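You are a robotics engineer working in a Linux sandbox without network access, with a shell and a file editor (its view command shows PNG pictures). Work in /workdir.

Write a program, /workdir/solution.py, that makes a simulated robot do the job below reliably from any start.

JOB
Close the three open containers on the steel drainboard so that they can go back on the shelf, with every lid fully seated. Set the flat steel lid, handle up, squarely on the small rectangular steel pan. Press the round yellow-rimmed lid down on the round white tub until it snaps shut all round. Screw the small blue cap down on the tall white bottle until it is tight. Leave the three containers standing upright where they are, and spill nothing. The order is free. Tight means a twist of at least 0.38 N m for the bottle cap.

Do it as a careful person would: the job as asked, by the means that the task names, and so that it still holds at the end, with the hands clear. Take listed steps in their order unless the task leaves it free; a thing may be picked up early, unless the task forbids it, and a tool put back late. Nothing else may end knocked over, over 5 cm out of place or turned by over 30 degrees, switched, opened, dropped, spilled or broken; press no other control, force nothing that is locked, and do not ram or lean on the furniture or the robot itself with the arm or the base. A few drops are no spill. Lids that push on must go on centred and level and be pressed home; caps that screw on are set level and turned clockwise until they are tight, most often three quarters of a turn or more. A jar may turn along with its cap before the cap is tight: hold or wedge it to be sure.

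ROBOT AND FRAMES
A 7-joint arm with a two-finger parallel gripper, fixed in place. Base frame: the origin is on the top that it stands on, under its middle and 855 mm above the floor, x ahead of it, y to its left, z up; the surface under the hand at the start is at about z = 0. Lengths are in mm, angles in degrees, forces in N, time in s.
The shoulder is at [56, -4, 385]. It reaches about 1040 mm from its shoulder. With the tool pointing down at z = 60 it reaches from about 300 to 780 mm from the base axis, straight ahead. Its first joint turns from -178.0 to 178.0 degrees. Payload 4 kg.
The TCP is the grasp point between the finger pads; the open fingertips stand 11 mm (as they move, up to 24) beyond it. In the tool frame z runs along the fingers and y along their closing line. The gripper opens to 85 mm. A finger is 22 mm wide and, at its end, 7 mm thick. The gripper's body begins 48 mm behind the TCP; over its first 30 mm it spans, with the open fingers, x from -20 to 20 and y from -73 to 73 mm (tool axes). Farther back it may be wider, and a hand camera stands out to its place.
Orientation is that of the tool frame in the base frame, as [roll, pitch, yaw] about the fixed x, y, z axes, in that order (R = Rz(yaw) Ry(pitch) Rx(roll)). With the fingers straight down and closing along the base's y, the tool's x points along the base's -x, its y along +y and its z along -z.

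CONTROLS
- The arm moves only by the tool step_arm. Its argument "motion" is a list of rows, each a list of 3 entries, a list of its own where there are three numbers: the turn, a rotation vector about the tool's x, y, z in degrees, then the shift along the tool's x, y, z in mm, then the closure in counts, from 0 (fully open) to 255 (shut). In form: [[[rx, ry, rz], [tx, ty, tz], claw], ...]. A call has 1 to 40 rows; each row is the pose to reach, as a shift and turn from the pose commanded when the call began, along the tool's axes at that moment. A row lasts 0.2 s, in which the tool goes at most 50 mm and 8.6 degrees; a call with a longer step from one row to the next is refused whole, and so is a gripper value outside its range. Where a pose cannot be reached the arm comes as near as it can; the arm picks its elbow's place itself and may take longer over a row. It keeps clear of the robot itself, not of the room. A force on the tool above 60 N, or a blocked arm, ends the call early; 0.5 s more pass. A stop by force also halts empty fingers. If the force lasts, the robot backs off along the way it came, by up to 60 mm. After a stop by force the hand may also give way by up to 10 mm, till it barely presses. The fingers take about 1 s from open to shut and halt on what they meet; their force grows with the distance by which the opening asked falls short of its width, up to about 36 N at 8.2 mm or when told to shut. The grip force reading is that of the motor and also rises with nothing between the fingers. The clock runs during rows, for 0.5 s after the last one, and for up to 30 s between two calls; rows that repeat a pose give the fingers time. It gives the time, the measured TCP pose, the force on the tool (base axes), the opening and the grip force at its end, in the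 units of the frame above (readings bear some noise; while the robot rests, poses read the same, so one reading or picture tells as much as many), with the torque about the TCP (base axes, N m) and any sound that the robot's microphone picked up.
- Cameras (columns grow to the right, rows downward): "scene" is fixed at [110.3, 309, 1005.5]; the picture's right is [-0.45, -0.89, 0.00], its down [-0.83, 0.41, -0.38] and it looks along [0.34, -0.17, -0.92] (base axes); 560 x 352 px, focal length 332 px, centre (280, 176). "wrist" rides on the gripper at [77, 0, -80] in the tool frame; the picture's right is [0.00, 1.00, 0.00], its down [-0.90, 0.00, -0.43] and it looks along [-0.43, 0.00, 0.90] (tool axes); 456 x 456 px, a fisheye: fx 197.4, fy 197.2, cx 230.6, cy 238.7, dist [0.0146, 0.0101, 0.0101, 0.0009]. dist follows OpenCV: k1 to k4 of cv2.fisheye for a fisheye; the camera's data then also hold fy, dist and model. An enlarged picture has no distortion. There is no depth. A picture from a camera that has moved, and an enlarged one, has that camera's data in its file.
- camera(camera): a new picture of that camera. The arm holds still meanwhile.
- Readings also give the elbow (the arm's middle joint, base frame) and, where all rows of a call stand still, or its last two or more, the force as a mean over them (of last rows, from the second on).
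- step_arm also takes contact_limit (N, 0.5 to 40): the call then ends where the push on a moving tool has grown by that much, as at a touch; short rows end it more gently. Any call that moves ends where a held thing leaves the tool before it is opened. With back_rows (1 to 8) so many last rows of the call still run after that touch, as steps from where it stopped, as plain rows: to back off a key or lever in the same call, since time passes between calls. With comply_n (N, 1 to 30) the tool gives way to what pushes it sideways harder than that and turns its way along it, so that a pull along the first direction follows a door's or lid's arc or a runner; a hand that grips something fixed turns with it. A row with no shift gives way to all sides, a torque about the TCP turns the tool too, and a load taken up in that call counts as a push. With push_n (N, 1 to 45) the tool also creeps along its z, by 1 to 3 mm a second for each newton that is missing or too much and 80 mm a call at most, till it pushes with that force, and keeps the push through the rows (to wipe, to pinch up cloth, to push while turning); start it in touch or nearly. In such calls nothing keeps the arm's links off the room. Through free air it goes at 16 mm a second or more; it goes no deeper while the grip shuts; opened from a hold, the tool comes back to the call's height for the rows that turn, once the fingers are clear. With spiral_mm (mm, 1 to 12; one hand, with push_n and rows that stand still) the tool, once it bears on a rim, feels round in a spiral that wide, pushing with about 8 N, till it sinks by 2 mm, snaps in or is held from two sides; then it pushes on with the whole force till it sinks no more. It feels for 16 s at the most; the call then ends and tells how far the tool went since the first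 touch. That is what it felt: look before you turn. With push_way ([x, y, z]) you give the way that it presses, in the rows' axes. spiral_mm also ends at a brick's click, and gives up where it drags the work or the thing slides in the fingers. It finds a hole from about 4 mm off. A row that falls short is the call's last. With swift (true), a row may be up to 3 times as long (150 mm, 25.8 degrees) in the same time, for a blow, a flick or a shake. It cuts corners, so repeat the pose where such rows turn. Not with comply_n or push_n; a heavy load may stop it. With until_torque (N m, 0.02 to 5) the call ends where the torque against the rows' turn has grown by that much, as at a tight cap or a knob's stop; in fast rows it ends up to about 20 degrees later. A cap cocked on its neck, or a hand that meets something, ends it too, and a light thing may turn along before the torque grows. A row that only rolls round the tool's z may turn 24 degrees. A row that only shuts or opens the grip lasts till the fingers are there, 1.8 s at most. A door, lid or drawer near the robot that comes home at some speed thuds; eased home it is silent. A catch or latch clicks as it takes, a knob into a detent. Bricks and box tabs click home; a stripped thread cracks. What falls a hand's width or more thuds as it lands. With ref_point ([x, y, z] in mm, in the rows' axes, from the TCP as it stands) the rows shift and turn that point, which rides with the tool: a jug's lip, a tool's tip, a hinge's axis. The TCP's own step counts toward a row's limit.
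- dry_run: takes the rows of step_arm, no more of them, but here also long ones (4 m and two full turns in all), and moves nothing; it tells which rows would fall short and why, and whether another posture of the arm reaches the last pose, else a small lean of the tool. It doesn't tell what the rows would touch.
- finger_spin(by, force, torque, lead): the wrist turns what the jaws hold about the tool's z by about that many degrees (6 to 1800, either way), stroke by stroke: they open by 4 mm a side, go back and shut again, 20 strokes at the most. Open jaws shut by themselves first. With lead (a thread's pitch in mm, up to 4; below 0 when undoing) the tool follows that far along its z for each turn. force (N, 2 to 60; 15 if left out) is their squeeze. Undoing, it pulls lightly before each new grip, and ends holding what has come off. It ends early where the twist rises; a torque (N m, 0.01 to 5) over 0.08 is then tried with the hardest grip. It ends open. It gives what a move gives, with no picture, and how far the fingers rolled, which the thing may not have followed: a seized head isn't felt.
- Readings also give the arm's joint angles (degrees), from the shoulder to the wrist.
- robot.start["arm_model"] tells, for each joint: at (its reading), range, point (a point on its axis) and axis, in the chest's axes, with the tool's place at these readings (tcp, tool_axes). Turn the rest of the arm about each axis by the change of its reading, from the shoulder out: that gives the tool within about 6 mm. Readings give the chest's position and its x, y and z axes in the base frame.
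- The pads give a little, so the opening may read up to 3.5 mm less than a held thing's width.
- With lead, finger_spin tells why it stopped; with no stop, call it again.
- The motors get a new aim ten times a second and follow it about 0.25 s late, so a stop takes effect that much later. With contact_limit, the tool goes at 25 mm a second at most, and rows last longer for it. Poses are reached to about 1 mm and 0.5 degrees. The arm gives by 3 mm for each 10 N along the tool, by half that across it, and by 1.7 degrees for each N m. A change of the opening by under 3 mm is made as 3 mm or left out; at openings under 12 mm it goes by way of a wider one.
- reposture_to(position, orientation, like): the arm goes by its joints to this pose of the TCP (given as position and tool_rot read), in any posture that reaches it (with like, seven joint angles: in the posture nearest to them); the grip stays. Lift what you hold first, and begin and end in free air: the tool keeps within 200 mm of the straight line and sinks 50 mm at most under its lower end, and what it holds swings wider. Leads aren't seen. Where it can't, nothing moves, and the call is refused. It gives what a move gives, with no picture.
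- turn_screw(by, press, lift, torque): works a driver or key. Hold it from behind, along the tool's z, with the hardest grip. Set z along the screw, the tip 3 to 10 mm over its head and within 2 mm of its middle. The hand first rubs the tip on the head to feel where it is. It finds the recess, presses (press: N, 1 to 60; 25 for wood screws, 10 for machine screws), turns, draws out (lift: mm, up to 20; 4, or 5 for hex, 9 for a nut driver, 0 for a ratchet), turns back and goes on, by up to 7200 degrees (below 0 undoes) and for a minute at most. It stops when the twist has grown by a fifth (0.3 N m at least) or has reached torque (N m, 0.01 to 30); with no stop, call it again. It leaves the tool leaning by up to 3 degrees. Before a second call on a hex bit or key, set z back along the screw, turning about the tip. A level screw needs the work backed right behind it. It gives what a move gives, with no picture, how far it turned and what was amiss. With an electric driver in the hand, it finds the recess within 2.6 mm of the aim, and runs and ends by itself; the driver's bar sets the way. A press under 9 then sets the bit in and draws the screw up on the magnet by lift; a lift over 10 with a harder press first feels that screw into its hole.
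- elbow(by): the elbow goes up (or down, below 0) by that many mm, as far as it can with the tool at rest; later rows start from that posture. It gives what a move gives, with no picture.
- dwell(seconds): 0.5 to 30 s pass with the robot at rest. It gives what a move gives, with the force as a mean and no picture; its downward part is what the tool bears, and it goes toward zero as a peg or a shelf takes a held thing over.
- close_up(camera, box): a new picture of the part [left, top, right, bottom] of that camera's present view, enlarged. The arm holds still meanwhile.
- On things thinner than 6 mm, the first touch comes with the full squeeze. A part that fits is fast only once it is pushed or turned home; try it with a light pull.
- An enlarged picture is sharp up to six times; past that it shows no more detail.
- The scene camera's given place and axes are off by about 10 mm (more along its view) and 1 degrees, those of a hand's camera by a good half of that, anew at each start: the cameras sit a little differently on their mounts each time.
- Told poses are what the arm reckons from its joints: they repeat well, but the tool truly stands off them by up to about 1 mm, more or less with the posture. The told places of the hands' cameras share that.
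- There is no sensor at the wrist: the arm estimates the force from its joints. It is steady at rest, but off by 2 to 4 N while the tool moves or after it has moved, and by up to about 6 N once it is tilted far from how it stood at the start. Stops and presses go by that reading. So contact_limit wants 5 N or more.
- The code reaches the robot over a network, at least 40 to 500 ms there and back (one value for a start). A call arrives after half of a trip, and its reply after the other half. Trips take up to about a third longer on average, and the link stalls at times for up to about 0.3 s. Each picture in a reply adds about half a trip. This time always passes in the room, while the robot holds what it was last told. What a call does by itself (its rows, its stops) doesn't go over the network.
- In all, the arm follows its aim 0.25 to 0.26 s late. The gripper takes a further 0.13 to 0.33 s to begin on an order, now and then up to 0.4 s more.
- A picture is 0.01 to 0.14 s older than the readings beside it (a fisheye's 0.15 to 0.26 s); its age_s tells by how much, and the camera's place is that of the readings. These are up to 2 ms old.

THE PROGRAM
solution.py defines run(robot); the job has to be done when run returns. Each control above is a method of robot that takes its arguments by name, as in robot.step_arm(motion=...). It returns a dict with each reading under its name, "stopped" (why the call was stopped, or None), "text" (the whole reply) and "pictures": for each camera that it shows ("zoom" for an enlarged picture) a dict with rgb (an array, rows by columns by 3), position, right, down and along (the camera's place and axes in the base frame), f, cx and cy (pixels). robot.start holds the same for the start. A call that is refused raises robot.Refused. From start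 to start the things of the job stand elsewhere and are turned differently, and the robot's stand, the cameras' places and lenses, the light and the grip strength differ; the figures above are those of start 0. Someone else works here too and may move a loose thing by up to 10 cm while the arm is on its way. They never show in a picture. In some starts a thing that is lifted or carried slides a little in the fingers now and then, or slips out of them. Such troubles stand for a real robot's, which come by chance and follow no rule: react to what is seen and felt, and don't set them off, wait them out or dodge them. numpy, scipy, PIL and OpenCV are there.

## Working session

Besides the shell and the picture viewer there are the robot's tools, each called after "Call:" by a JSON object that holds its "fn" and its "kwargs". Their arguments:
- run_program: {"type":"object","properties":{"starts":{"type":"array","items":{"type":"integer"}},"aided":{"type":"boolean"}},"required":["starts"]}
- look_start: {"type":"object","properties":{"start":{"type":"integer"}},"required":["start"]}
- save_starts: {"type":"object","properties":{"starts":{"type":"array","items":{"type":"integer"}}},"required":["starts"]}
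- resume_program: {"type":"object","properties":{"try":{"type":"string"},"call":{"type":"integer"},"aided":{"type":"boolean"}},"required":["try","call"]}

Start 0 reads:
time: 0.0
position: [359.0, 111.8, 425.1]
tool_rot: [180.0, 0.0, 180.0]
wrist_force: [0.0, 0.0, 0.0]
wrist_torque: [0.0, 0.0, 0.0]
width: 85.1
grasp_force: 0.2
joint angles: [-48.3, 14.8, -83.4, 99.7, 14.9, 79.0, 142.1]
elbow: [119.1, -83.0, 793.0]
chest position: [0.1, 0.2, 384.7]
chest axes: [[1.0, -0.0002, 0.0], [0.0002, 1.0, 0.0], [0.0, 0.0, 1.0]]
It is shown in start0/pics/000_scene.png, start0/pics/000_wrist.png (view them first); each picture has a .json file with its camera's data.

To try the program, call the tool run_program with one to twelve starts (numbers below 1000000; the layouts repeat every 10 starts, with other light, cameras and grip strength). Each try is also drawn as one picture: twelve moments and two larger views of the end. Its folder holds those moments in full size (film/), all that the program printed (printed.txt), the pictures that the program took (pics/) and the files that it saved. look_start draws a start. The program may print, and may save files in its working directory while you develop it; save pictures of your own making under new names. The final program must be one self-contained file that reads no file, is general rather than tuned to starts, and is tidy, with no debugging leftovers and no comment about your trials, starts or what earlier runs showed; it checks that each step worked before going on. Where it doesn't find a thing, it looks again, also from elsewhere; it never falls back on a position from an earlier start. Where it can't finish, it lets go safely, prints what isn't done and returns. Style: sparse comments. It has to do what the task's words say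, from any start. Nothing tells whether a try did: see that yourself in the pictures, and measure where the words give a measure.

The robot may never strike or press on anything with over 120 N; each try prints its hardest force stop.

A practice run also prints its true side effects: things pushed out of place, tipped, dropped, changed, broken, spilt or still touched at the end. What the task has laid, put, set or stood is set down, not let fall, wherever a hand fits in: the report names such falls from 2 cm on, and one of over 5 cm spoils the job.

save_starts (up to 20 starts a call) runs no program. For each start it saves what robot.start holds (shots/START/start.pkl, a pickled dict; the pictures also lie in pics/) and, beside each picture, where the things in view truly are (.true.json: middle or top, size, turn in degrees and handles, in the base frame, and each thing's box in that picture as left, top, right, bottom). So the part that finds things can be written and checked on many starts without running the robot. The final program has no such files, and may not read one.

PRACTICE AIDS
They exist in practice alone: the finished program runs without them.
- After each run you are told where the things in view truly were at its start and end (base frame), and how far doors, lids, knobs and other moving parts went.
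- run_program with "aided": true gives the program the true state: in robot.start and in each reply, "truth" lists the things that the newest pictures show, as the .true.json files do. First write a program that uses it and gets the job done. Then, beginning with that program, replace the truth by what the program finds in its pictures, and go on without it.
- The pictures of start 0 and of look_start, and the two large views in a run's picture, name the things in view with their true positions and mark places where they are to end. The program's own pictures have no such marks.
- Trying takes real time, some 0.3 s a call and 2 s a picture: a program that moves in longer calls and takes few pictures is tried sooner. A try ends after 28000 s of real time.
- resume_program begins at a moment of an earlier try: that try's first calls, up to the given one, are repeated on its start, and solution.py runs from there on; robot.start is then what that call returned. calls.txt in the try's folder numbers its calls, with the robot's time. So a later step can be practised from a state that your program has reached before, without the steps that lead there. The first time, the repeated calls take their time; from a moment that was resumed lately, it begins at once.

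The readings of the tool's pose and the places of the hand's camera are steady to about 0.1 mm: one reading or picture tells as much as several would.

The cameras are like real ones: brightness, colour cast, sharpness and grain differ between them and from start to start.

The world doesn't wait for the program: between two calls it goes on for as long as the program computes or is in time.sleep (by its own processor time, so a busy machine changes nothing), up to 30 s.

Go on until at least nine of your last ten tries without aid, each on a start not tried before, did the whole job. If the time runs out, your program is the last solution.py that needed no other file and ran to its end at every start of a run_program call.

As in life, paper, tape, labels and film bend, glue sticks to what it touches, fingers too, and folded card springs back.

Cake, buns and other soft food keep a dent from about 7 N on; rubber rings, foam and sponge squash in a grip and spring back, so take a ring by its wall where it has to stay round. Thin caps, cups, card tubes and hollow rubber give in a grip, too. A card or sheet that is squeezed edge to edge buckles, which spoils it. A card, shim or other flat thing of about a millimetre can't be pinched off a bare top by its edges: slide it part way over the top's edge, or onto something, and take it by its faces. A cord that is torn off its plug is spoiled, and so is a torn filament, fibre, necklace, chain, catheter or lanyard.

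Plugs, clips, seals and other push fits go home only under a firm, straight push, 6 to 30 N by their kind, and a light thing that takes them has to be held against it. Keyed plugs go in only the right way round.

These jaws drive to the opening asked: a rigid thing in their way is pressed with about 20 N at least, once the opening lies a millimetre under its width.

```bash
cd /workdir; ls -laR . | head -50; cat start0/pics/*.json; nproc; python3 -c "import cv2, scipy, numpy; print(cv2.__version__, scipy.__version__, numpy.__version__)"
```

```text
.:
total 16
drwxr-xr-x  4 agent agent 4096 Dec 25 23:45 .
drwxr-xr-x 22 root  root  4096 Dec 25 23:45 ..
drwxr-xr-x  2 agent agent 4096 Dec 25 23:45 pics
drwxr-xr-x  3 agent agent 4096 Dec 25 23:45 start0

./pics:
total 8
drwxr-xr-x 2 agent agent 4096 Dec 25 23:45 .
drwxr-xr-x 4 agent agent 4096 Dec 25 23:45 ..

./start0:
total 12
drwxr-xr-x 3 agent agent 4096 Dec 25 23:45 .
drwxr-xr-x 4 agent agent 4096 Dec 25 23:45 ..
drwxr-xr-x 2 agent agent 4096 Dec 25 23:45 pics

./start0/pics:
total 644
drwxr-xr-x 2 agent agent   4096 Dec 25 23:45 .
drwxr-xr-x 3 agent agent   4096 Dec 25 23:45 ..
-rw-r--r-- 1 agent agent    197 Jan  1  1970 000_scene.json
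-rw-r--r-- 1 agent agent 353692 Jan  1  1970 000_scene.png
-rw-r--r-- 1 agent agent    267 Jan  1  1970 000_wrist.json
-rw-r--r-- 1 agent agent 283199 Jan  1  1970 000_wrist.png
{"position": [110.3, 309.0, 1005.5], "right": [-0.4485, -0.8938, 0.0], "down": [-0.8261, 0.4145, -0.3817], "along": [0.3411, -0.1712, -0.9243], "f": 331.5, "cx": 280.0, "cy": 176.0, "age_s": 0.095}{"position": [282.2, 110.5, 504.0], "right": [0.0003, 1.0, 0.0006], "down": [0.9026, -0.0006, 0.4304], "along": [0.4304, 0.0004, -0.9026], "f": 197.4, "cx": 230.6, "cy": 238.7, "fy": 197.2, "dist": [0.0146, 0.0101, 0.0101, 0.0009], "model": "fisheye", "age_s": 0.254}2
4.12.0 1.16.1 2.3.5
```

View /workdir/start0/pics/000_scene.png

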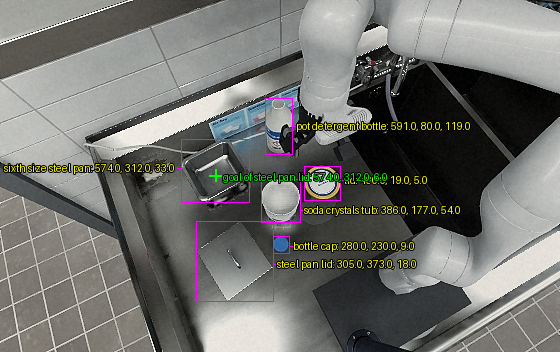

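View /workdir/start0/pics/000_wrist.png

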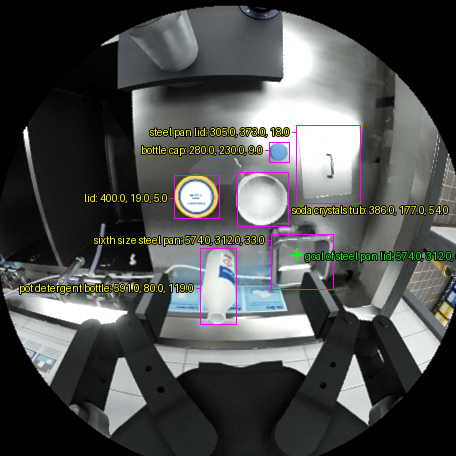

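Call:
{"fn": "save_starts", "kwargs": {"starts": [0,1,2,3,4,5,6,7,8,9,10,11,12,13,14,15,16,17,18,19]}}

```text
shots/0: start.pkl, pics/000_scene.true.json, pics/000_wrist.true.json
shots/1: start.pkl, pics/000_scene.true.json, pics/000_wrist.true.json
shots/2: start.pkl, pics/000_scene.true.json, pics/000_wrist.true.json
shots/3: start.pkl, pics/000_scene.true.json, pics/000_wrist.true.json
shots/4: start.pkl, pics/000_scene.true.json, pics/000_wrist.true.json
shots/5: start.pkl, pics/000_scene.true.json, pics/000_wrist.true.json
shots/6: start.pkl, pics/000_scene.true.json, pics/000_wrist.true.json
shots/7: start.pkl, pics/000_scene.true.json, pics/000_wrist.true.json
shots/8: start.pkl, pics/000_scene.true.json, pics/000_wrist.true.json
shots/9: start.pkl, pics/000_scene.true.json, pics/000_wrist.true.json
shots/10: start.pkl, pics/000_scene.true.json, pics/000_wrist.true.json
shots/11: start.pkl, pics/000_scene.true.json, pics/000_wrist.true.json
shots/12: start.pkl, pics/000_scene.true.json, pics/000_wrist.true.json
shots/13: start.pkl, pics/000_scene.true.json, pics/000_wrist.true.json
shots/14: start.pkl, pics/000_scene.true.json, pics/000_wrist.true.json
shots/15: start.pkl, pics/000_scene.true.json, pics/000_wrist.true.json
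shots/16: start.pkl, pics/000_scene.true.json, pics/000_wrist.true.json
shots/17: start.pkl, pics/000_scene.true.json, pics/000_wrist.true.json
shots/18: start.pkl, pics/000_scene.true.json, pics/000_wrist.true.json
shots/19: start.pkl, pics/000_scene.true.json, pics/000_wrist.true.json
```

```bash
cd /workdir; ls -R shots/0; cat shots/0/pics/000_scene.true.json; echo; python3 -c "
import pickle
d=pickle.load(open('shots/0/start.pkl','rb'))
for k,v in d.items():
    if k=='pictures':
        for c,p in v.items(): print(c,{a:(b if a!='rgb' else b.shape) for a,b in p.items()})
    else: print(k,repr(v))
"
```

```text
shots/0:
pics
start.pkl

shots/0/pics:
000_scene.json
000_scene.png
000_scene.true.json
000_wrist.json
000_wrist.png
000_wrist.true.json
{"time_s": 0.0, "things": [{"name": "steel pan lid", "centre": [305.0, 373.0, 18.0], "size": [174.0, 160.0, 36.0], "yaw": -171.0, "tilt": 0, "foot_top_z": [0.0, 35.0], "handles": [[305.0, 373.0, 30.0]], "box": [196, 221, 273, 301]}, {"name": "sixth size steel pan", "centre": [574.0, 312.0, 33.0], "size": [176.0, 162.0, 65.0], "yaw": -85.0, "tilt": 0, "foot_top_z": [0.0, 65.0], "box": [181, 139, 249, 202]}, {"name": "soda crystals tub", "centre": [386.0, 177.0, 54.0], "size": [110.0, 110.0, 107.0], "yaw": 112.0, "tilt": 0, "foot_top_z": [0.0, 107.0], "box": [261, 179, 300, 222]}, {"name": "pot detergent bottle", "centre": [591.0, 80.0, 119.0], "size": [80.0, 80.0, 238.0], "yaw": -173.0, "tilt": 0, "foot_top_z": [0.0, 238.0], "box": [265, 98, 292, 154]}, {"name": "lid", "centre": [400.0, 19.0, 5.0], "size": [118.0, 118.0, 10.0], "yaw": -90.0, "tilt": 0, "foot_top_z": [0.0, 10.0], "box": [304, 166, 340, 200]}, {"name": "bottle cap", "centre": [280.0, 230.0, 9.0], "size": [45.0, 45.0, 18.0], "yaw": -90.0, "tilt": 0, "foot_top_z":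 [0.0, 18.0], "box": [273, 236, 289, 253]}]}
stopped None
text 'time: 0.0\nposition: [359.0, 111.8, 425.1]\ntool_rot: [180.0, 0.0, 180.0]\nwrist_force: [0.0, 0.0, 0.0]\nwrist_torque: [0.0, 0.0, 0.0]\nwidth: 85.1\ngrasp_force: 0.2\njoint angles: [-48.3, 14.8, -83.4, 99.7, 14.9, 79.0, 142.1]\nelbow: [119.1, -83.0, 793.0]\nchest position: [0.1, 0.2, 384.7]\nchest axes: [[1.0, -0.0002, 0.0], [0.0002, 1.0, 0.0], [0.0, 0.0, 1.0]]'
time 0.0
position [359.0, 111.8, 425.1]
tool_rot [180.0, 0.0, 180.0]
wrist_force [0.0, 0.0, 0.0]
wrist_torque [0.0, 0.0, 0.0]
width 85.1
grasp_force 0.2
joint angles [-48.3, 14.8, -83.4, 99.7, 14.9, 79.0, 142.1]
elbow [119.1, -83.0, 793.0]
chest position [0.1, 0.2, 384.7]
chest axes [[1.0, -0.0002, 0.0], [0.0002, 1.0, 0.0], [0.0, 0.0, 1.0]]
scene {'position': array([ 110.3,  309. , 1005.5]), 'right': array([-0.4485, -0.8938,  0.    ]), 'down': array([-0.8261,  0.4145, -0.3817]), 'along': array([ 0.3411, -0.1712, -0.9243]), 'f': 331.5, 'cx': 280.0, 'cy': 176.0, 'age_s': 0.095, 'rgb': (352, 560, 3)}
wrist {'position': array([282.2, 110.5, 504. ]), 'right': array([3.e-04, 1.e+00, 6.e-04]), 'down': array([ 9.026e-01, -6.000e-04,  4.304e-01]), 'along': array([ 4.304e-01,  4.000e-04, -9.026e-01]), 'f': 197.4, 'cx': 230.6, 'cy': 238.7, 'fy': 197.2, 'dist': array([0.0146, 0.0101, 0.0101, 0.0009]), 'model': 'fisheye', 'age_s': 0.254, 'rgb': (456, 456, 3)}
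arm_model {'at': [-48.25, 14.77, -83.4, 99.65, 14.95, 78.97, 142.13], 'range': [[-175.0, 175.0], [-126.0, 126.0], [-175.0, 175.0], [2.0, 145.0], [-175.0, 175.0], [-117.0, 117.0], [-175.0, 175.0]], 'point': [[60.0, 0.0, -128.3], [56.0, -3.6, 0.0], [86.9, -47.8, 203.5], [119.1, -82.8, 408.5], [277.2, 47.8, 370.3], [359.2, 111.7, 350.1], [359.1, 111.9, 182.6]], 'axis': [[0.0, 0.0, 1.0], [0.7461, 0.6659, 0.0], [-0.1698, 0.1902, -0.967], [-0.5538, 0.7932, 0.2533], [-0.7751, -0.6022, 0.191], [-0.6135, 0.7897, 0.0001], [-0.0002, -0.0002, 1.0]], 'slides': [False, False, False, False, False, False, False], 'tcp': [359.1, 111.9, 40.6], 'tool_axes': [[-1.0, 0.0004, -0.0002], [0.0004, 1.0, 0.0002], [0.0002, 0.0002, -1.0]]}
```

```bash
cd /workdir; python3 -c "
import pickle,json
import numpy as np
from PIL import Image
for s in range(20):
    d=pickle.load(open(f'shots/{s}/start.pkl','rb'))
    t={x['name']:x for c in ('scene','wrist') for x in json.load(open(f'shots/{s}/pics/000_{c}.true.json'))['things']}
    print(s,d['position'],d['tool_rot'],d['joint angles'], d['pictures']['scene']['position'],d['pictures']['scene']['f'], d['pictures']['wrist']['f'])
    for n in sorted(t): print('    ',n,t[n]['centre'],t[n]['size'],t[n]['yaw'],t[n]['tilt'],t[n].get('handles'))
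for k in range(2):
  W=Image.new('RGB',(560*3,352*4))
  for i in range(10):
    d=pickle.load(open(f'shots/{k*10+i}/start.pkl','rb'))
    W.paste(Image.fromarray(d['pictures']['scene']['rgb']),((i%3)*560,(i//3)*352))
  W.save(f'/tmp/scene{k}.png')
  W=Image.new('RGB',(456*4,456*3))
  for i in range(10):
    d=pickle.load(open(f'shots/{k*10+i}/start.pkl','rb'))
    W.paste(Image.fromarray(d['pictures']['wrist']['rgb']),((i%4)*456,(i//4)*456))
  W.save(f'/tmp/wrist{k}.png')
"
```

```text
0 [359.0, 111.8, 425.1] [180.0, 0.0, 180.0] [-48.3, 14.8, -83.4, 99.7, 14.9, 79.0, 142.1] [ 110.3  309.  1005.5] 331.5 197.4
     bottle cap [280.0, 230.0, 9.0] [45.0, 45.0, 18.0] -90.0 0 None
     lid [400.0, 19.0, 5.0] [118.0, 118.0, 10.0] -90.0 0 None
     pot detergent bottle [591.0, 80.0, 119.0] [80.0, 80.0, 238.0] -173.0 0 None
     sixth size steel pan [574.0, 312.0, 33.0] [176.0, 162.0, 65.0] -85.0 0 None
     soda crystals tub [386.0, 177.0, 54.0] [110.0, 110.0, 107.0] 112.0 0 None
     steel pan lid [305.0, 373.0, 18.0] [174.0, 160.0, 36.0] -171.0 0 [[305.0, 373.0, 30.0]]
1 [365.8, -89.5, 479.6] [-179.9, 0.2, -180.0] [-130.3, -29.8, -71.2, 91.1, -28.5, 98.1, -122.7] [ 256.6  386.4 1060.1] 483.6 197.4
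     pot detergent bottle [346.0, 81.0, 119.0] [80.0, 80.0, 238.0] -157.0 0 None
     sixth size steel pan [520.0, 347.0, 33.0] [176.0, 162.0, 65.0] 23.0 0 None
     soda crystals tub [597.0, 137.0, 54.0] [110.0, 110.0, 107.0] 22.0 0 None
     steel pan lid [184.0, 315.0, 18.0] [174.0, 160.0, 36.0] -96.0 0 [[184.0, 315.0, 30.0]]
2 [384.7, 302.7, 395.4] [-180.0, 0.0, -180.0] [36.1, 19.8, -9.7, 84.5, 3.3, 76.0, 134.1] [ 319.7  -48.9 1053.3] 467.2 197.4
     bottle cap [280.0, 230.0, 9.0] [45.0, 45.0, 18.0] -90.0 0 None
     pot detergent bottle [581.0, 68.0, 119.0] [80.0, 80.0, 238.0] -91.0 0 None
     sixth size steel pan [564.0, 412.0, 33.0] [176.0, 162.0, 65.0] 114.0 0 None
     soda crystals tub [445.0, 181.0, 54.0] [110.0, 110.0, 107.0] 57.0 0 None
     steel pan lid [244.0, 455.0, 18.0] [174.0, 160.0, 36.0] -101.0 0 [[244.0, 455.0, 30.0]]
3 [362.8, 99.1, 478.6] [179.9, -0.1, 179.9] [117.9, -19.5, 76.9, 94.1, 18.9, 90.5, 138.3] [ 202.4  376.1 1134.6] 293.1 197.4
     pot detergent bottle [558.0, -62.0, 119.0] [80.0, 80.0, 238.0] -177.0 0 None
     sixth size steel pan [535.0, 425.0, 33.0] [176.0, 162.0, 65.0] 176.0 0 None
     soda crystals tub [428.0, 129.0, 54.0] [110.0, 110.0, 107.0] 135.0 0 None
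     steel pan lid [197.0, 435.0, 18.0] [174.0, 160.0, 36.0] -126.0 0 [[197.0, 435.0, 30.0]]
4 [370.6, 66.0, 478.6] [180.0, 0.0, 180.0] [113.4, -22.1, 75.0, 94.3, 21.3, 91.6, 141.1] [  43.6  386.1 1051.2] 326.0 197.4
     pot detergent bottle [550.0, 43.0, 119.0] [80.0, 80.0, 238.0] -61.0 0 None
     sixth size steel pan [450.0, 437.0, 33.0] [176.0, 162.0, 65.0] -117.0 0 None
     soda crystals tub [418.0, 172.0, 54.0] [110.0, 110.0, 107.0] -2.0 0 None
     steel pan lid [180.0, 363.0, 18.0] [174.0, 160.0, 36.0] 3.0 0 [[180.0, 363.0, 30.0]]
5 [197.8, 385.8, 477.4] [180.0, -0.1, -180.0] [74.1, 13.0, 5.3, 78.4, -1.2, 88.7, 111.1] [ 164.     5.7 1051.2] 483.6 197.4
     pot detergent bottle [569.0, 41.0, 119.0] [80.0, 80.0, 238.0] 168.0 0 None
     sixth size steel pan [433.0, 446.0, 33.0] [176.0, 162.0, 65.0] 170.0 0 None
     soda crystals tub [551.0, 271.0, 54.0] [110.0, 110.0, 107.0] -6.0 0 None
     steel pan lid [205.0, 372.0, 18.0] [174.0, 160.0, 36.0] 6.0 0 [[205.0, 372.0, 30.0]]
6 [166.0, 428.6, 443.5] [180.0, 0.0, 180.0] [77.7, 17.8, 2.5, 78.1, -0.7, 84.1, 104.8] [ 230.6  219.3 1104.1] 403.5 197.4
     pot detergent bottle [544.0, 170.0, 119.0] [80.0, 80.0, 238.0] 141.0 0 None
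     sixth size steel pan [543.0, 432.0, 33.0] [176.0, 162.0, 65.0] -29.0 0 None
     soda crystals tub [394.0, 219.0, 54.0] [110.0, 110.0, 107.0] -178.0 0 None
     steel pan lid [121.0, 349.0, 18.0] [174.0, 160.0, 36.0] 54.0 0 [[121.0, 349.0, 30.0]]
7 [211.4, 372.1, 469.0] [-180.0, 0.0, 180.0] [66.4, 12.1, -1.6, 81.1, 0.4, 86.8, 111.9] [ 210.8   44.7 1062.7] 483.6 197.4
     pot detergent bottle [543.0, 38.0, 119.0] [80.0, 80.0, 238.0] 51.0 0 None
     sixth size steel pan [499.0, 377.0, 33.0] [176.0, 162.0, 65.0] -83.0 0 None
     soda crystals tub [519.0, 202.0, 54.0] [110.0, 110.0, 107.0] 87.0 0 None
     steel pan lid [197.0, 383.0, 18.0] [174.0, 160.0, 36.0] 98.0 0 [[197.0, 383.0, 30.0]]
8 [340.0, -159.9, 478.5] [-180.0, -0.1, -180.0] [-23.6, 1.1, 6.5, 92.1, -0.1, 86.9, -149.9] [ 535.7  239.3 1098.7] 339.6 197.4
     pot detergent bottle [374.0, -366.0, 119.0] [80.0, 80.0, 238.0] 30.0 0 None
     sixth size steel pan [633.0, -90.0, 33.0] [176.0, 162.0, 65.0] 130.0 0 None
     soda crystals tub [457.0, -180.0, 54.0] [110.0, 110.0, 107.0] -111.0 0 None
     steel pan lid [391.0, 233.0, 18.0] [174.0, 160.0, 36.0] 10.0 0 [[391.0, 233.0, 30.0]]
9 [219.6, -404.0, 349.4] [-180.0, 0.0, 180.0] [-68.0, 20.0, 0.9, 92.6, -0.3, 67.3, -111.0] [ 318.5  187.7 1088.3] 302.2 197.4Traceback (most recent call last):
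  File "<string>", line 9, in <module>
    for n in sorted(t): print('    ',n,t[n]['centre'],t[n]['size'],t[n]['yaw'],t[n]['tilt'],t[n].get('handles'))
                                                      ~~~~^^^^^^^^
KeyError: 'size'
```

View /tmp/scene0.png

```text
The path /tmp/scene0.png does not exist. Please provide a valid path.
```

View /tmp/wrist0.png

```text
The path /tmp/wrist0.png does not exist. Please provide a valid path.
```

```bash
cd /workdir; cat shots/9/pics/*.true.json; echo; cat shots/1/pics/*.true.json; echo; python3 -c "
import pickle,json
import numpy as np
from PIL import Image
for s in range(9,20):
    d=pickle.load(open(f'shots/{s}/start.pkl','rb'))
    t={x['name']:x for c in ('scene','wrist') for x in json.load(open(f'shots/{s}/pics/000_{c}.true.json'))['things']}
    print(s,d['position'],d['tool_rot'],d['joint angles'], d['pictures']['scene']['position'],d['pictures']['scene']['f'], d['pictures']['wrist']['f'])
    for n in sorted(t): print('    ',n,t[n].get('centre'),t[n].get('size'),t[n].get('yaw'))
for k in range(2):
  W=Image.new('RGB',(560*3,352*4))
  for i in range(10):
    d=pickle.load(open(f'shots/{k*10+i}/start.pkl','rb'))
    W.paste(Image.fromarray(d['pictures']['scene']['rgb']),((i%3)*560,(i//3)*352))
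  W.save(f'/tmp/scene{k}.png')
  W=Image.new('RGB',(456*4,456*3))
  for i in range(10):
    d=pickle.load(open(f'shots/{k*10+i}/start.pkl','rb'))
    W.paste(Image.fromarray(d['pictures']['wrist']['rgb']),((i%4)*456,(i//4)*456))
  W.save(f'/tmp/wrist{k}.png')
"
```

```text
{"time_s": 0.0, "things": [{"name": "steel pan lid", "centre": [385.0, 153.0, 18.0], "size": [174.0, 160.0, 36.0], "yaw": 69.0, "tilt": 0, "foot_top_z": [0.0, 35.0], "handles": [[385.0, 153.0, 30.0]], "box": [222, 238, 283, 304]}, {"name": "sixth size steel pan", "centre": [559.0, -30.0, 33.0], "size": [176.0, 162.0, 65.0], "yaw": 20.0, "tilt": 0, "foot_top_z": [0.0, 65.0], "box": [168, 188, 230, 247]}, {"name": "soda crystals tub", "centre": [383.0, -192.0, 54.0], "size": [110.0, 110.0, 107.0], "yaw": 167.0, "tilt": 0, "foot_top_z": [0.0, 107.0], "box": [232, 150, 264, 187]}, {"name": "pot detergent bottle", "centre": [291.0, -390.0, 119.0], "size": [80.0, 80.0, 238.0], "yaw": -92.0, "tilt": 0, "foot_top_z": [0.0, 238.0], "box": [260, 87, 284, 134]}, {"name": "left swing spout", "centre": [100.0, -640.0, 201.0], "handles": [[100.0, -636.0, 234.0]], "moves": "turns", "axis": [0.0, 0.0, 1.0], "pivot": [110.0, -718.0, 121.0], "now": -38.0, "shut_open": [-70.0, 70.0], "box": [314, 35, 329, 65]}, {"name": "left mixer hot tap", "centre": [180.0, -647.0, 158.0], "handles": [[180.0, -647.0, 160.0]], "moves": "turns", "axis": [0.0, 0.0, 1.0], "pivot": [180.0, -647.0, 138.0], "now": 0.0, "shut_open": [0.0, 120.0]}, {"name": "lid", "centre": [224.0, -271.0, 5.0], "size": [118.0, 118.0, 10.0], "yaw": -135.0, "tilt": 0, "foot_top_z": [0.0, 10.0], "box": [276, 139, 306, 167]}]}{"time_s": 0.0, "things": [{"name": "steel pan lid", "centre": [385.0, 153.0, 18.0], "size": [174.0, 160.0, 36.0], "yaw": 69.0, "tilt": 0,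 "foot_top_z": [0.0, 35.0], "handles": [[385.0, 153.0, 30.0]], "box": [371, 214, 422, 275]}, {"name": "sixth size steel pan", "centre": [559.0, -30.0, 33.0], "size": [176.0, 162.0, 65.0], "yaw": 20.0, "tilt": 0, "foot_top_z": [0.0, 65.0], "box": [326, 275, 375, 316]}, {"name": "soda crystals tub", "centre": [383.0, -192.0, 54.0], "size": [110.0, 110.0, 107.0], "yaw": 167.0, "tilt": 0, "foot_top_z": [0.0, 107.0], "box": [290, 232, 347, 290]}, {"name": "pot detergent bottle", "centre": [291.0, -390.0, 119.0], "size": [80.0, 80.0, 238.0], "yaw": -92.0, "tilt": 0, "foot_top_z": [0.0, 238.0], "box": [211, 199, 263, 286]}, {"name": "left swing spout", "centre": [100.0, -640.0, 201.0], "handles": [[100.0, -636.0, 234.0]], "moves": "turns", "axis": [0.0, 0.0, 1.0], "pivot": [110.0, -718.0, 121.0], "now": -38.0, "shut_open": [-70.0, 70.0], "box": [27, 98, 134, 167]}, {"name": "left mixer hot tap", "centre": [180.0, -647.0, 158.0], "handles": [[180.0, -647.0, 160.0]], "moves": "turns", "axis": [0.0, 0.0, 1.0], "pivot": [180.0, -647.0, 138.0], "now": 0.0, "shut_open": [0.0, 120.0], "box": [67, 167, 102, 204]}, {"name": "lid", "centre": [224.0, -271.0, 5.0], "size": [118.0, 118.0, 10.0], "yaw": -135.0, "tilt": 0, "foot_top_z": [0.0, 10.0], "box": [262, 160, 314, 212]}]}
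{"time_s": 0.0, "things": [{"name": "steel pan lid", "centre": [184.0, 315.0, 18.0], "size": [174.0, 160.0, 36.0], "yaw": -96.0, "tilt": 0, "foot_top_z": [0.0, 35.0], "handles": [[184.0, 315.0, 30.0]], "box": [275, 210, 358, 301]}, {"name": "sixth size steel pan", "centre": [520.0, 347.0, 33.0], "size": [176.0, 162.0, 65.0], "yaw": 23.0, "tilt": 0, "foot_top_z": [0.0, 65.0], "box": [105, 211, 205, 309]}, {"name": "soda crystals tub", "centre": [597.0, 137.0, 54.0], "size": [110.0, 110.0, 107.0], "yaw": 22.0, "tilt": 0, "foot_top_z": [0.0, 107.0], "box": [97, 127, 160, 186]}, {"name": "pot detergent bottle", "centre": [346.0, 81.0, 119.0], "size": [80.0, 80.0, 238.0], "yaw": -157.0, "tilt": 0, "foot_top_z": [0.0, 238.0], "box": [224, 102, 268, 163]}]}{"time_s": 0.0, "things": [{"name": "steel pan lid", "centre": [184.0, 315.0, 18.0], "size": [174.0, 160.0, 36.0], "yaw": -96.0, "tilt": 0, "foot_top_z": [0.0, 35.0], "handles": [[184.0, 315.0, 30.0]], "box": [328, 92, 402, 165]}, {"name": "sixth size steel pan", "centre": [520.0, 347.0, 33.0], "size": [176.0, 162.0, 65.0], "yaw": 23.0, "tilt": 0, "foot_top_z": [0.0, 65.0], "box": [342, 204, 386, 267]}, {"name": "soda crystals tub", "centre": [597.0, 137.0, 54.0], "size": [110.0, 110.0, 107.0], "yaw": 22.0, "tilt": 0, "foot_top_z": [0.0, 107.0], "box": [286, 238, 329, 285]}, {"name": "pot detergent bottle", "centre": [346.0, 81.0, 119.0], "size": [80.0, 80.0, 238.0], "yaw": -157.0, "tilt": 0, "foot_top_z": [0.0, 238.0], "box": [279, 158, 342, 204]}]}
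9 [219.6, -404.0, 349.4] [-180.0, 0.0, 180.0] [-68.0, 20.0, 0.9, 92.6, -0.3, 67.3, -111.0] [ 318.5  187.7 1088.3] 302.2 197.4
     left mixer hot tap [180.0, -647.0, 158.0] None None
     left swing spout [100.0, -640.0, 201.0] None None
     lid [224.0, -271.0, 5.0] [118.0, 118.0, 10.0] -135.0
     pot detergent bottle [291.0, -390.0, 119.0] [80.0, 80.0, 238.0] -92.0
     sixth size steel pan [559.0, -30.0, 33.0] [176.0, 162.0, 65.0] 20.0
     soda crystals tub [383.0, -192.0, 54.0] [110.0, 110.0, 107.0] 167.0
     steel pan lid [385.0, 153.0, 18.0] [174.0, 160.0, 36.0] 69.0
10 [376.7, 264.2, 479.0] [179.9, 0.0, -180.0] [40.9, 13.4, 1.7, 77.6, -0.5, 89.0, 140.8] [ 289.6   56.1 1029.3] 411.8 197.4
     pot detergent bottle [591.0, 80.0, 119.0] [80.0, 80.0, 238.0] -173.0
     sixth size steel pan [574.0, 312.0, 33.0] [176.0, 162.0, 65.0] -85.0
     soda crystals tub [386.0, 177.0, 54.0] [110.0, 110.0, 107.0] 112.0
     steel pan lid [305.0, 373.0, 18.0] [174.0, 160.0, 36.0] -171.0
11 [362.7, 99.5, 469.4] [-180.0, 0.0, 179.9] [-53.4, 13.1, -86.1, 92.6, 13.2, 86.6, 146.5] [ 109.   339.6 1047.5] 425.2 197.4
     pot detergent bottle [346.0, 81.0, 119.0] [80.0, 80.0, 238.0] -157.0
     sixth size steel pan [520.0, 347.0, 33.0] [176.0, 162.0, 65.0] 23.0
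     soda crystals tub [597.0, 137.0, 54.0] [110.0, 110.0, 107.0] 22.0
     steel pan lid [184.0, 315.0, 18.0] [174.0, 160.0, 36.0] -96.0
12 [249.2, 386.2, 452.5] [-179.9, 0.1, 179.9] [71.5, 16.0, 10.7, 79.1, -2.9, 85.1, 119.0] [ 311.4    5.9 1071.7] 467.4 197.4
     pot detergent bottle [581.0, 68.0, 119.0] [80.0, 80.0, 238.0] -91.0
     sixth size steel pan [564.0, 412.0, 33.0] [176.0, 162.0, 65.0] 114.0
     soda crystals tub [445.0, 181.0, 54.0] [110.0, 110.0, 107.0] 57.0
     steel pan lid [244.0, 455.0, 18.0] [174.0, 160.0, 36.0] -101.0
13 [370.7, 272.0, 456.6] [-180.0, 0.0, 180.0] [29.7, 14.5, -15.2, 80.9, 3.8, 85.1, 135.2] [  78.4  472.5 1086.3] 343.6 197.4
     pot detergent bottle [558.0, -62.0, 119.0] [80.0, 80.0, 238.0] -177.0
     sixth size steel pan [535.0, 425.0, 33.0] [176.0, 162.0, 65.0] 176.0
     soda crystals tub [428.0, 129.0, 54.0] [110.0, 110.0, 107.0] 135.0
     steel pan lid [197.0, 435.0, 18.0] [174.0, 160.0, 36.0] -126.0
14 [372.4, -57.0, 479.2] [179.9, 0.1, 179.9] [-7.5, 0.3, 3.2, 92.7, -0.1, 86.8, -169.4] [ -68.1  516.3 1362.5] 458.3 197.4
     left swing spout [573.0, -332.0, 201.0] None None
     pot detergent bottle [550.0, 43.0, 119.0] [80.0, 80.0, 238.0] -61.0
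     sixth size steel pan [450.0, 437.0, 33.0] [176.0, 162.0, 65.0] -117.0
     soda crystals tub [418.0, 172.0, 54.0] [110.0, 110.0, 107.0] -2.0
     steel pan lid [180.0, 363.0, 18.0] [174.0, 160.0, 36.0] 3.0
15 [364.1, 299.2, 479.0] [180.0, 0.1, 180.0] [45.9, 15.4, 2.1, 75.0, -0.5, 89.6, 136.1] [  33.9  564.7 1365.1] 455.9 197.4
     pot detergent bottle [569.0, 41.0, 119.0] [80.0, 80.0, 238.0] 168.0
     sixth size steel pan [433.0, 446.0, 33.0] [176.0, 162.0, 65.0] 170.0
     soda crystals tub [551.0, 271.0, 54.0] [110.0, 110.0, 107.0] -6.0
     steel pan lid [205.0, 372.0, 18.0] [174.0, 160.0, 36.0] 6.0
16 [377.0, 262.8, 393.1] [-180.0, 0.0, -180.0] [24.9, 16.4, -19.4, 90.6, 5.6, 73.9, 135.0] [ 112.   539.5 1420.3] 483.6 197.4
     bottle cap [280.0, 230.0, 9.0] [45.0, 45.0, 18.0] -90.0
     lid [400.0, 50.0, 5.0] [118.0, 118.0, 10.0] -90.0
     pot detergent bottle [544.0, 170.0, 119.0] [80.0, 80.0, 238.0] 141.0
     sixth size steel pan [543.0, 432.0, 33.0] [176.0, 162.0, 65.0] -29.0
     soda crystals tub [394.0, 219.0, 54.0] [110.0, 110.0, 107.0] -178.0
     steel pan lid [121.0, 349.0, 18.0] [174.0, 160.0, 36.0] 54.0
17 [463.0, -40.9, 349.4] [180.0, 0.1, -180.0] [-53.5, 40.1, -81.7, 96.5, 40.4, 79.6, 145.5] [ 177.3  454.9 1036.1] 330.1 197.4
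     left mixer hot tap [585.0, -280.0, 158.0] None None
     left swing spout [523.0, -332.0, 201.0] None None
     lid [393.0, -20.0, 5.0] [118.0, 118.0, 10.0] -90.0
     pot detergent bottle [543.0, 38.0, 119.0] [80.0, 80.0, 238.0] 51.0
     sixth size steel pan [499.0, 377.0, 33.0] [176.0, 162.0, 65.0] -83.0
     soda crystals tub [519.0, 202.0, 54.0] [110.0, 110.0, 107.0] 87.0
     steel pan lid [197.0, 383.0, 18.0] [174.0, 160.0, 36.0] 98.0
18 [444.4, 37.6, 369.6] [-180.0, 0.0, -180.0] [-45.4, 40.4, -88.6, 97.1, 40.6, 83.7, 131.9] [ 206.3  267.  1104.2] 383.7 197.4
     bottle cap [325.0, 0.0, 9.0] [45.0, 45.0, 18.0] -135.0
     pot detergent bottle [374.0, -366.0, 119.0] [80.0, 80.0, 238.0] 30.0
     sixth size steel pan [633.0, -90.0, 33.0] [176.0, 162.0, 65.0] 130.0
     soda crystals tub [457.0, -180.0, 54.0] [110.0, 110.0, 107.0] -111.0
     steel pan lid [391.0, 233.0, 18.0] [174.0, 160.0, 36.0] 10.0
19 [442.3, -316.9, 349.5] [-179.8, 0.1, -180.0] [-3.5, 39.4, 66.6, 81.8, -36.1, 81.9, -110.0] [-151.9  138.9 1376.8] 483.6 197.4
     lid [224.0, -271.0, 5.0] [118.0, 118.0, 10.0] -135.0
     pot detergent bottle [291.0, -390.0, 119.0] [80.0, 80.0, 238.0] -92.0
     sixth size steel pan [559.0, -30.0, 33.0] [176.0, 162.0, 65.0] 20.0
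     soda crystals tub [383.0, -192.0, 54.0] [110.0, 110.0, 107.0] 167.0
     steel pan lid [385.0, 153.0, 18.0] [174.0, 160.0, 36.0] 69.0
```

View /tmp/scene0.png

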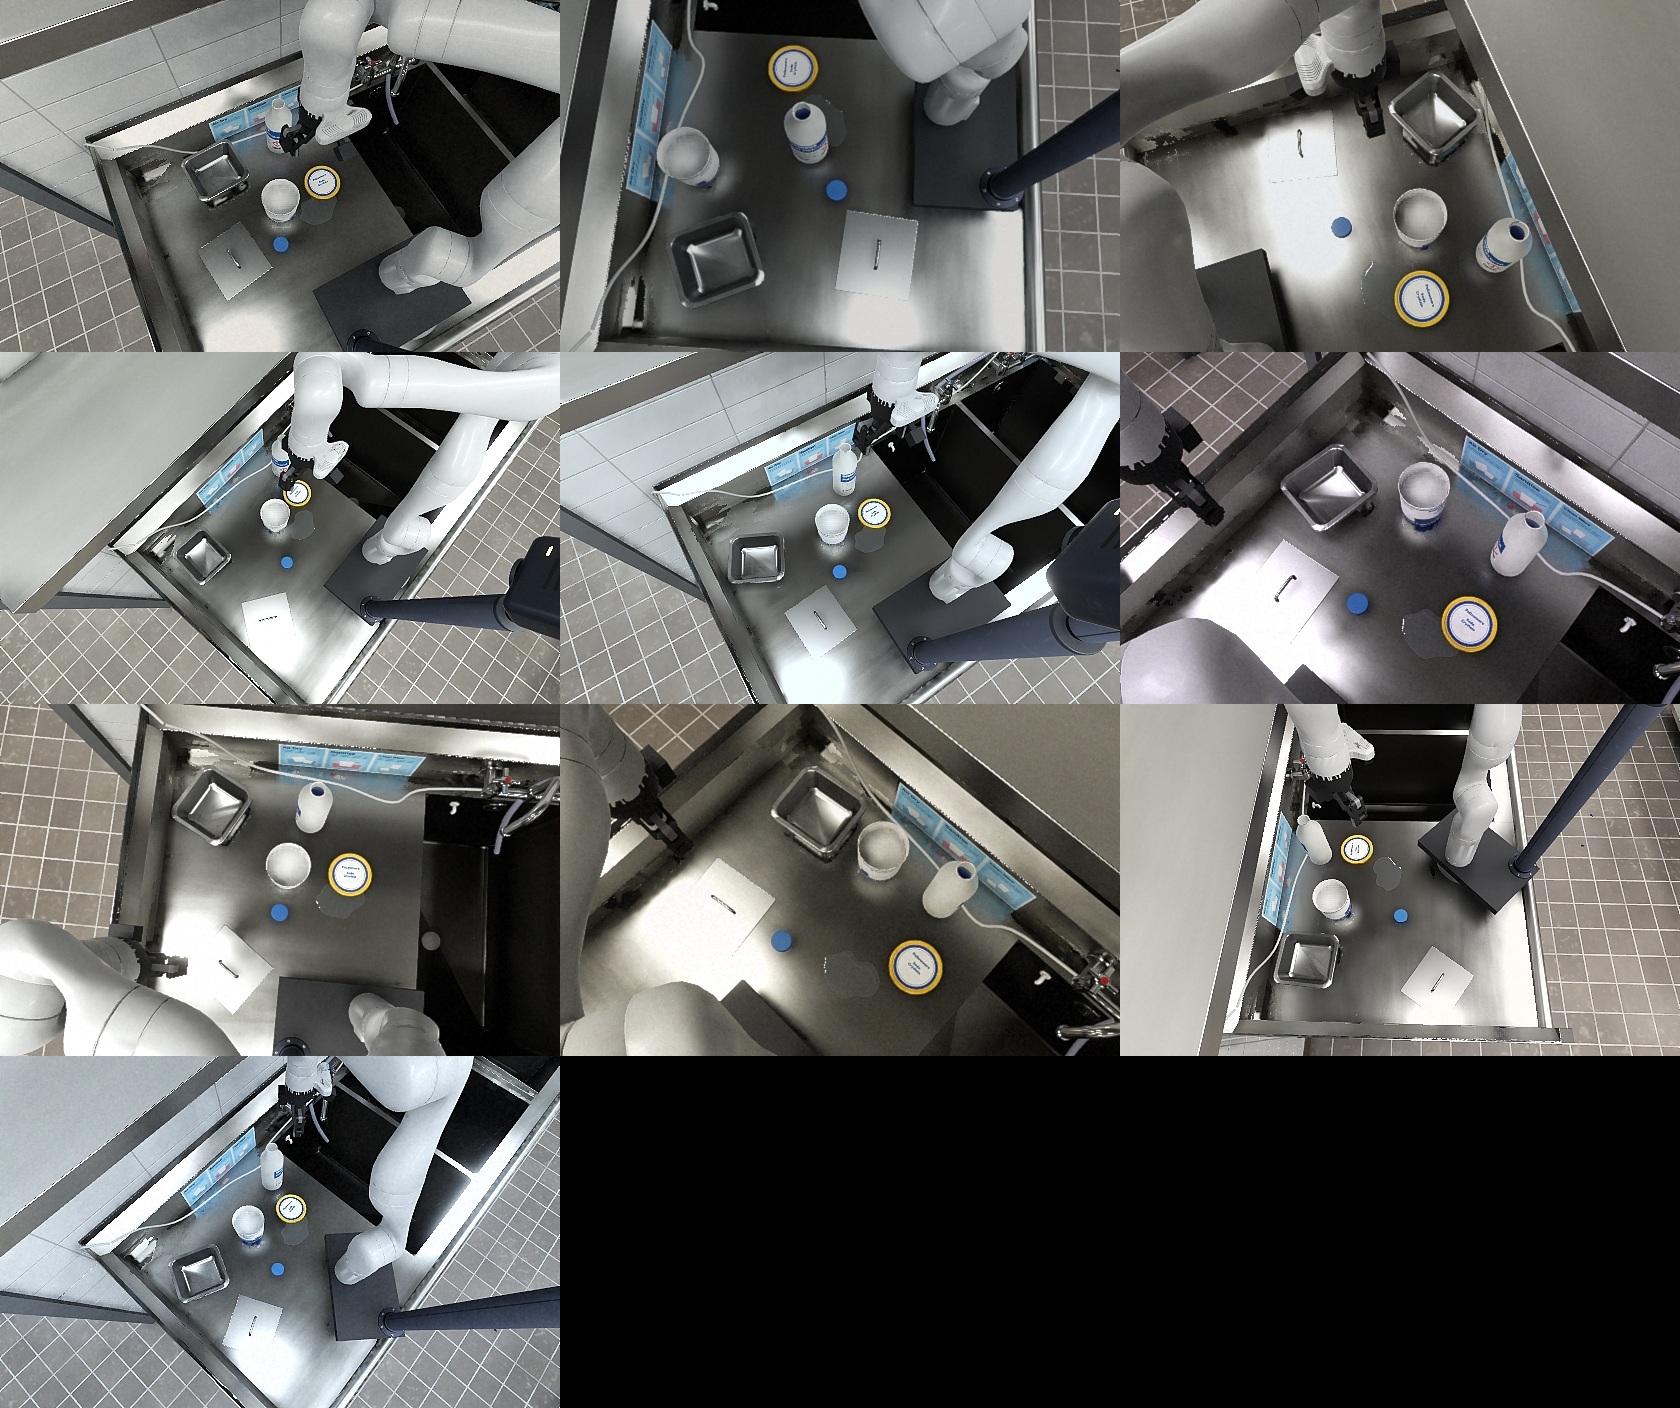

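View /tmp/wrist0.png

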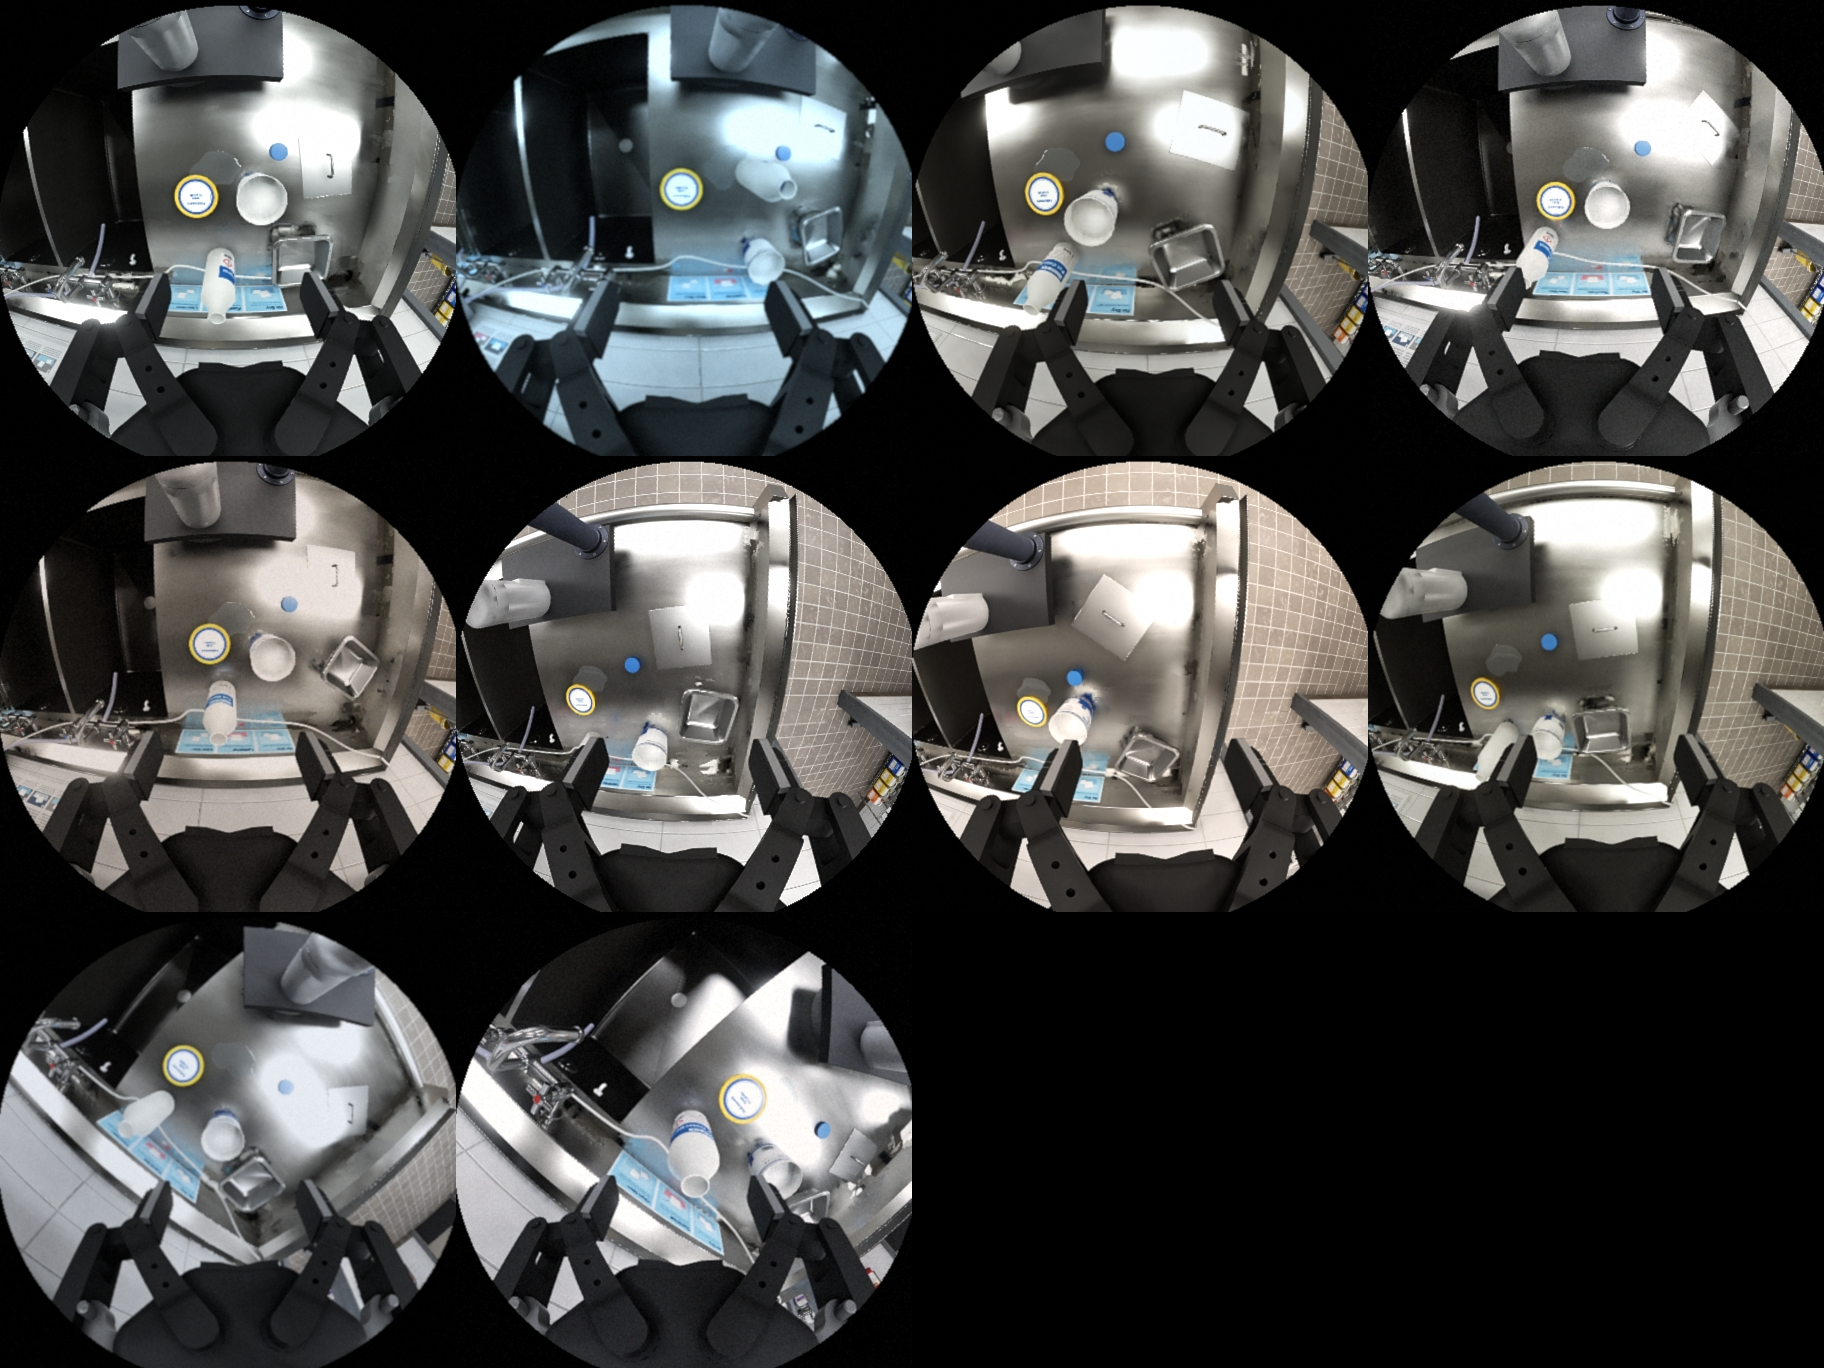

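```bash
mkdir -p /workdir/dev; cd /workdir; cat > dev/base.py <<'EOF'
import numpy as np, cv2, pickle, time
from scipy.spatial.transform import Rotation as Rot

def rot_of(r): return Rot.from_euler('xyz', r['tool_rot'], degrees=True).as_matrix()
def Rz(a): return Rot.from_euler('z', a, degrees=True).as_matrix()
def Ry(a): return Rot.from_euler('y', a, degrees=True).as_matrix()
def Rx(a): return Rot.from_euler('x', a, degrees=True).as_matrix()
DOWN = np.diag([-1., 1., -1.])
def down(yaw=0., lean=0.):
    # yaw: heading of -tool x; lean>0 tips the fingers toward the heading
    return Rz(yaw) @ Ry(-lean) @ DOWN

class Arm:
    def __init__(s, robot):
        s.r = robot; s.last = robot.start
        s.p = np.array(s.last['position'], float); s.R = rot_of(s.last); s.claw = 0
    def sync(s):
        s.p = np.array(s.last['position'], float); s.R = rot_of(s.last)
    def rows(s, poses, **kw):
        m = []
        for p, R, c in poses:
            m.append([list(map(float, Rot.from_matrix(s.R.T @ R).as_rotvec(degrees=True))), list(map(float, s.R.T @ (p - s.p))), int(c)])
        s.last = s.r.step_arm(motion=m, **kw)
        s.p, s.R, s.claw = np.array(poses[-1][0], float), poses[-1][1], poses[-1][2]
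        if s.last['stopped'] or 'push_n' in kw:
            print('STOP', s.last['stopped']); s.sync()
        return s.last
    def go(s, p=None, R=None, claw=None, step=40., turn=8., hold=0, **kw):
        p = s.p if p is None else np.array(p, float); R = s.R if R is None else R
        claw = s.claw if claw is None else claw
        rv = Rot.from_matrix(s.R.T @ R).as_rotvec()
        n = max(1, int(np.ceil(max(np.linalg.norm(p - s.p) / step, np.degrees(np.linalg.norm(rv)) / turn))))
        poses = [(s.p + (p - s.p) * k / n, s.R @ Rot.from_rotvec(rv * k / n).as_matrix(), claw) for k in range(1, n + 1)]
        poses += [poses[-1]] * hold
        for i in range(0, len(poses), 40):
            r = s.rows(poses[i:i + 40], **kw)
            if r['stopped']: break
        return r
    def say(s, tag=''):
        l = s.last
        print(tag, 't', l['time'], 'p', l['position'], l['tool_rot'], 'F', l['wrist_force'], 'T', l['wrist_torque'], 'w', l['width'], 'g', l['grasp_force'], 'J', l['joint angles'], l['stopped'] or '')

def project(pic, P):
    P = np.asarray(P, float) - pic['position']
    x, y, z = P @ pic['right'], P @ pic['down'], P @ pic['along']
    if pic.get('model') == 'fisheye':
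        r = np.hypot(x, y) + 1e-9; t = np.arctan2(r, z); k = pic['dist']
        d = t * (1 + k[0]*t**2 + k[1]*t**4 + k[2]*t**6 + k[3]*t**8) / r
        return np.stack([pic['cx'] + pic['f'] * x * d, pic['cy'] + pic['fy'] * y * d], -1)
    return np.stack([pic['cx'] + pic['f'] * x / z, pic['cy'] + pic['f'] * y / z], -1)

def zoom(a, P, rad):
    pic = a.last['pictures']['wrist'] if 'wrist' in a.last.get('pictures', {}) else a.r.camera(camera='wrist')['pictures']['wrist']
    u = project(pic, P); h = rad / np.linalg.norm(np.array(P) - pic['position']) * 197
    return a.r.close_up(camera='wrist', box=[int(u[0]-h), int(u[1]-h), int(u[0]+h), int(u[1]+h)])
EOF
cat > dev/e1.py <<'EOF'
def run(robot):
    a = Arm(robot)
    T = {t['name']: t for t in robot.start['truth']}
    print(robot.start['truth'])
    def c(n): return np.array(T[n]['centre'])
    def view(n, z, dx, rad, yaw=0, lean=0, dz=0):
        p = c(n); 
        a.go([a.p[0], a.p[1], max(a.p[2], 330)])
        a.go([p[0] + dx, p[1], 330], down(yaw, lean))
        r = a.go([p[0] + dx, p[1], z], hold=2); a.say(n)
        print(r['text'], list(r['pictures']), r.keys())
        z = zoom(a, p + [0, 0, dz], rad)
        print(z['text'], {k: (v if k != 'rgb' else v.shape) for k, v in z['pictures']['zoom'].items()})
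    view('lid', 60, 30, 70)
    view('bottle cap', 60, 0, 35)
    view('steel pan lid', 100, 20, 120)
    view('sixth size steel pan', 150, 20, 120)
    view('soda crystals tub', 170, 20, 80, dz=50)
    view('pot detergent bottle', 290, 10, 50, dz=115)
EOF
cat dev/base.py dev/e1.py > solution.py
```

```text
(no output)
```

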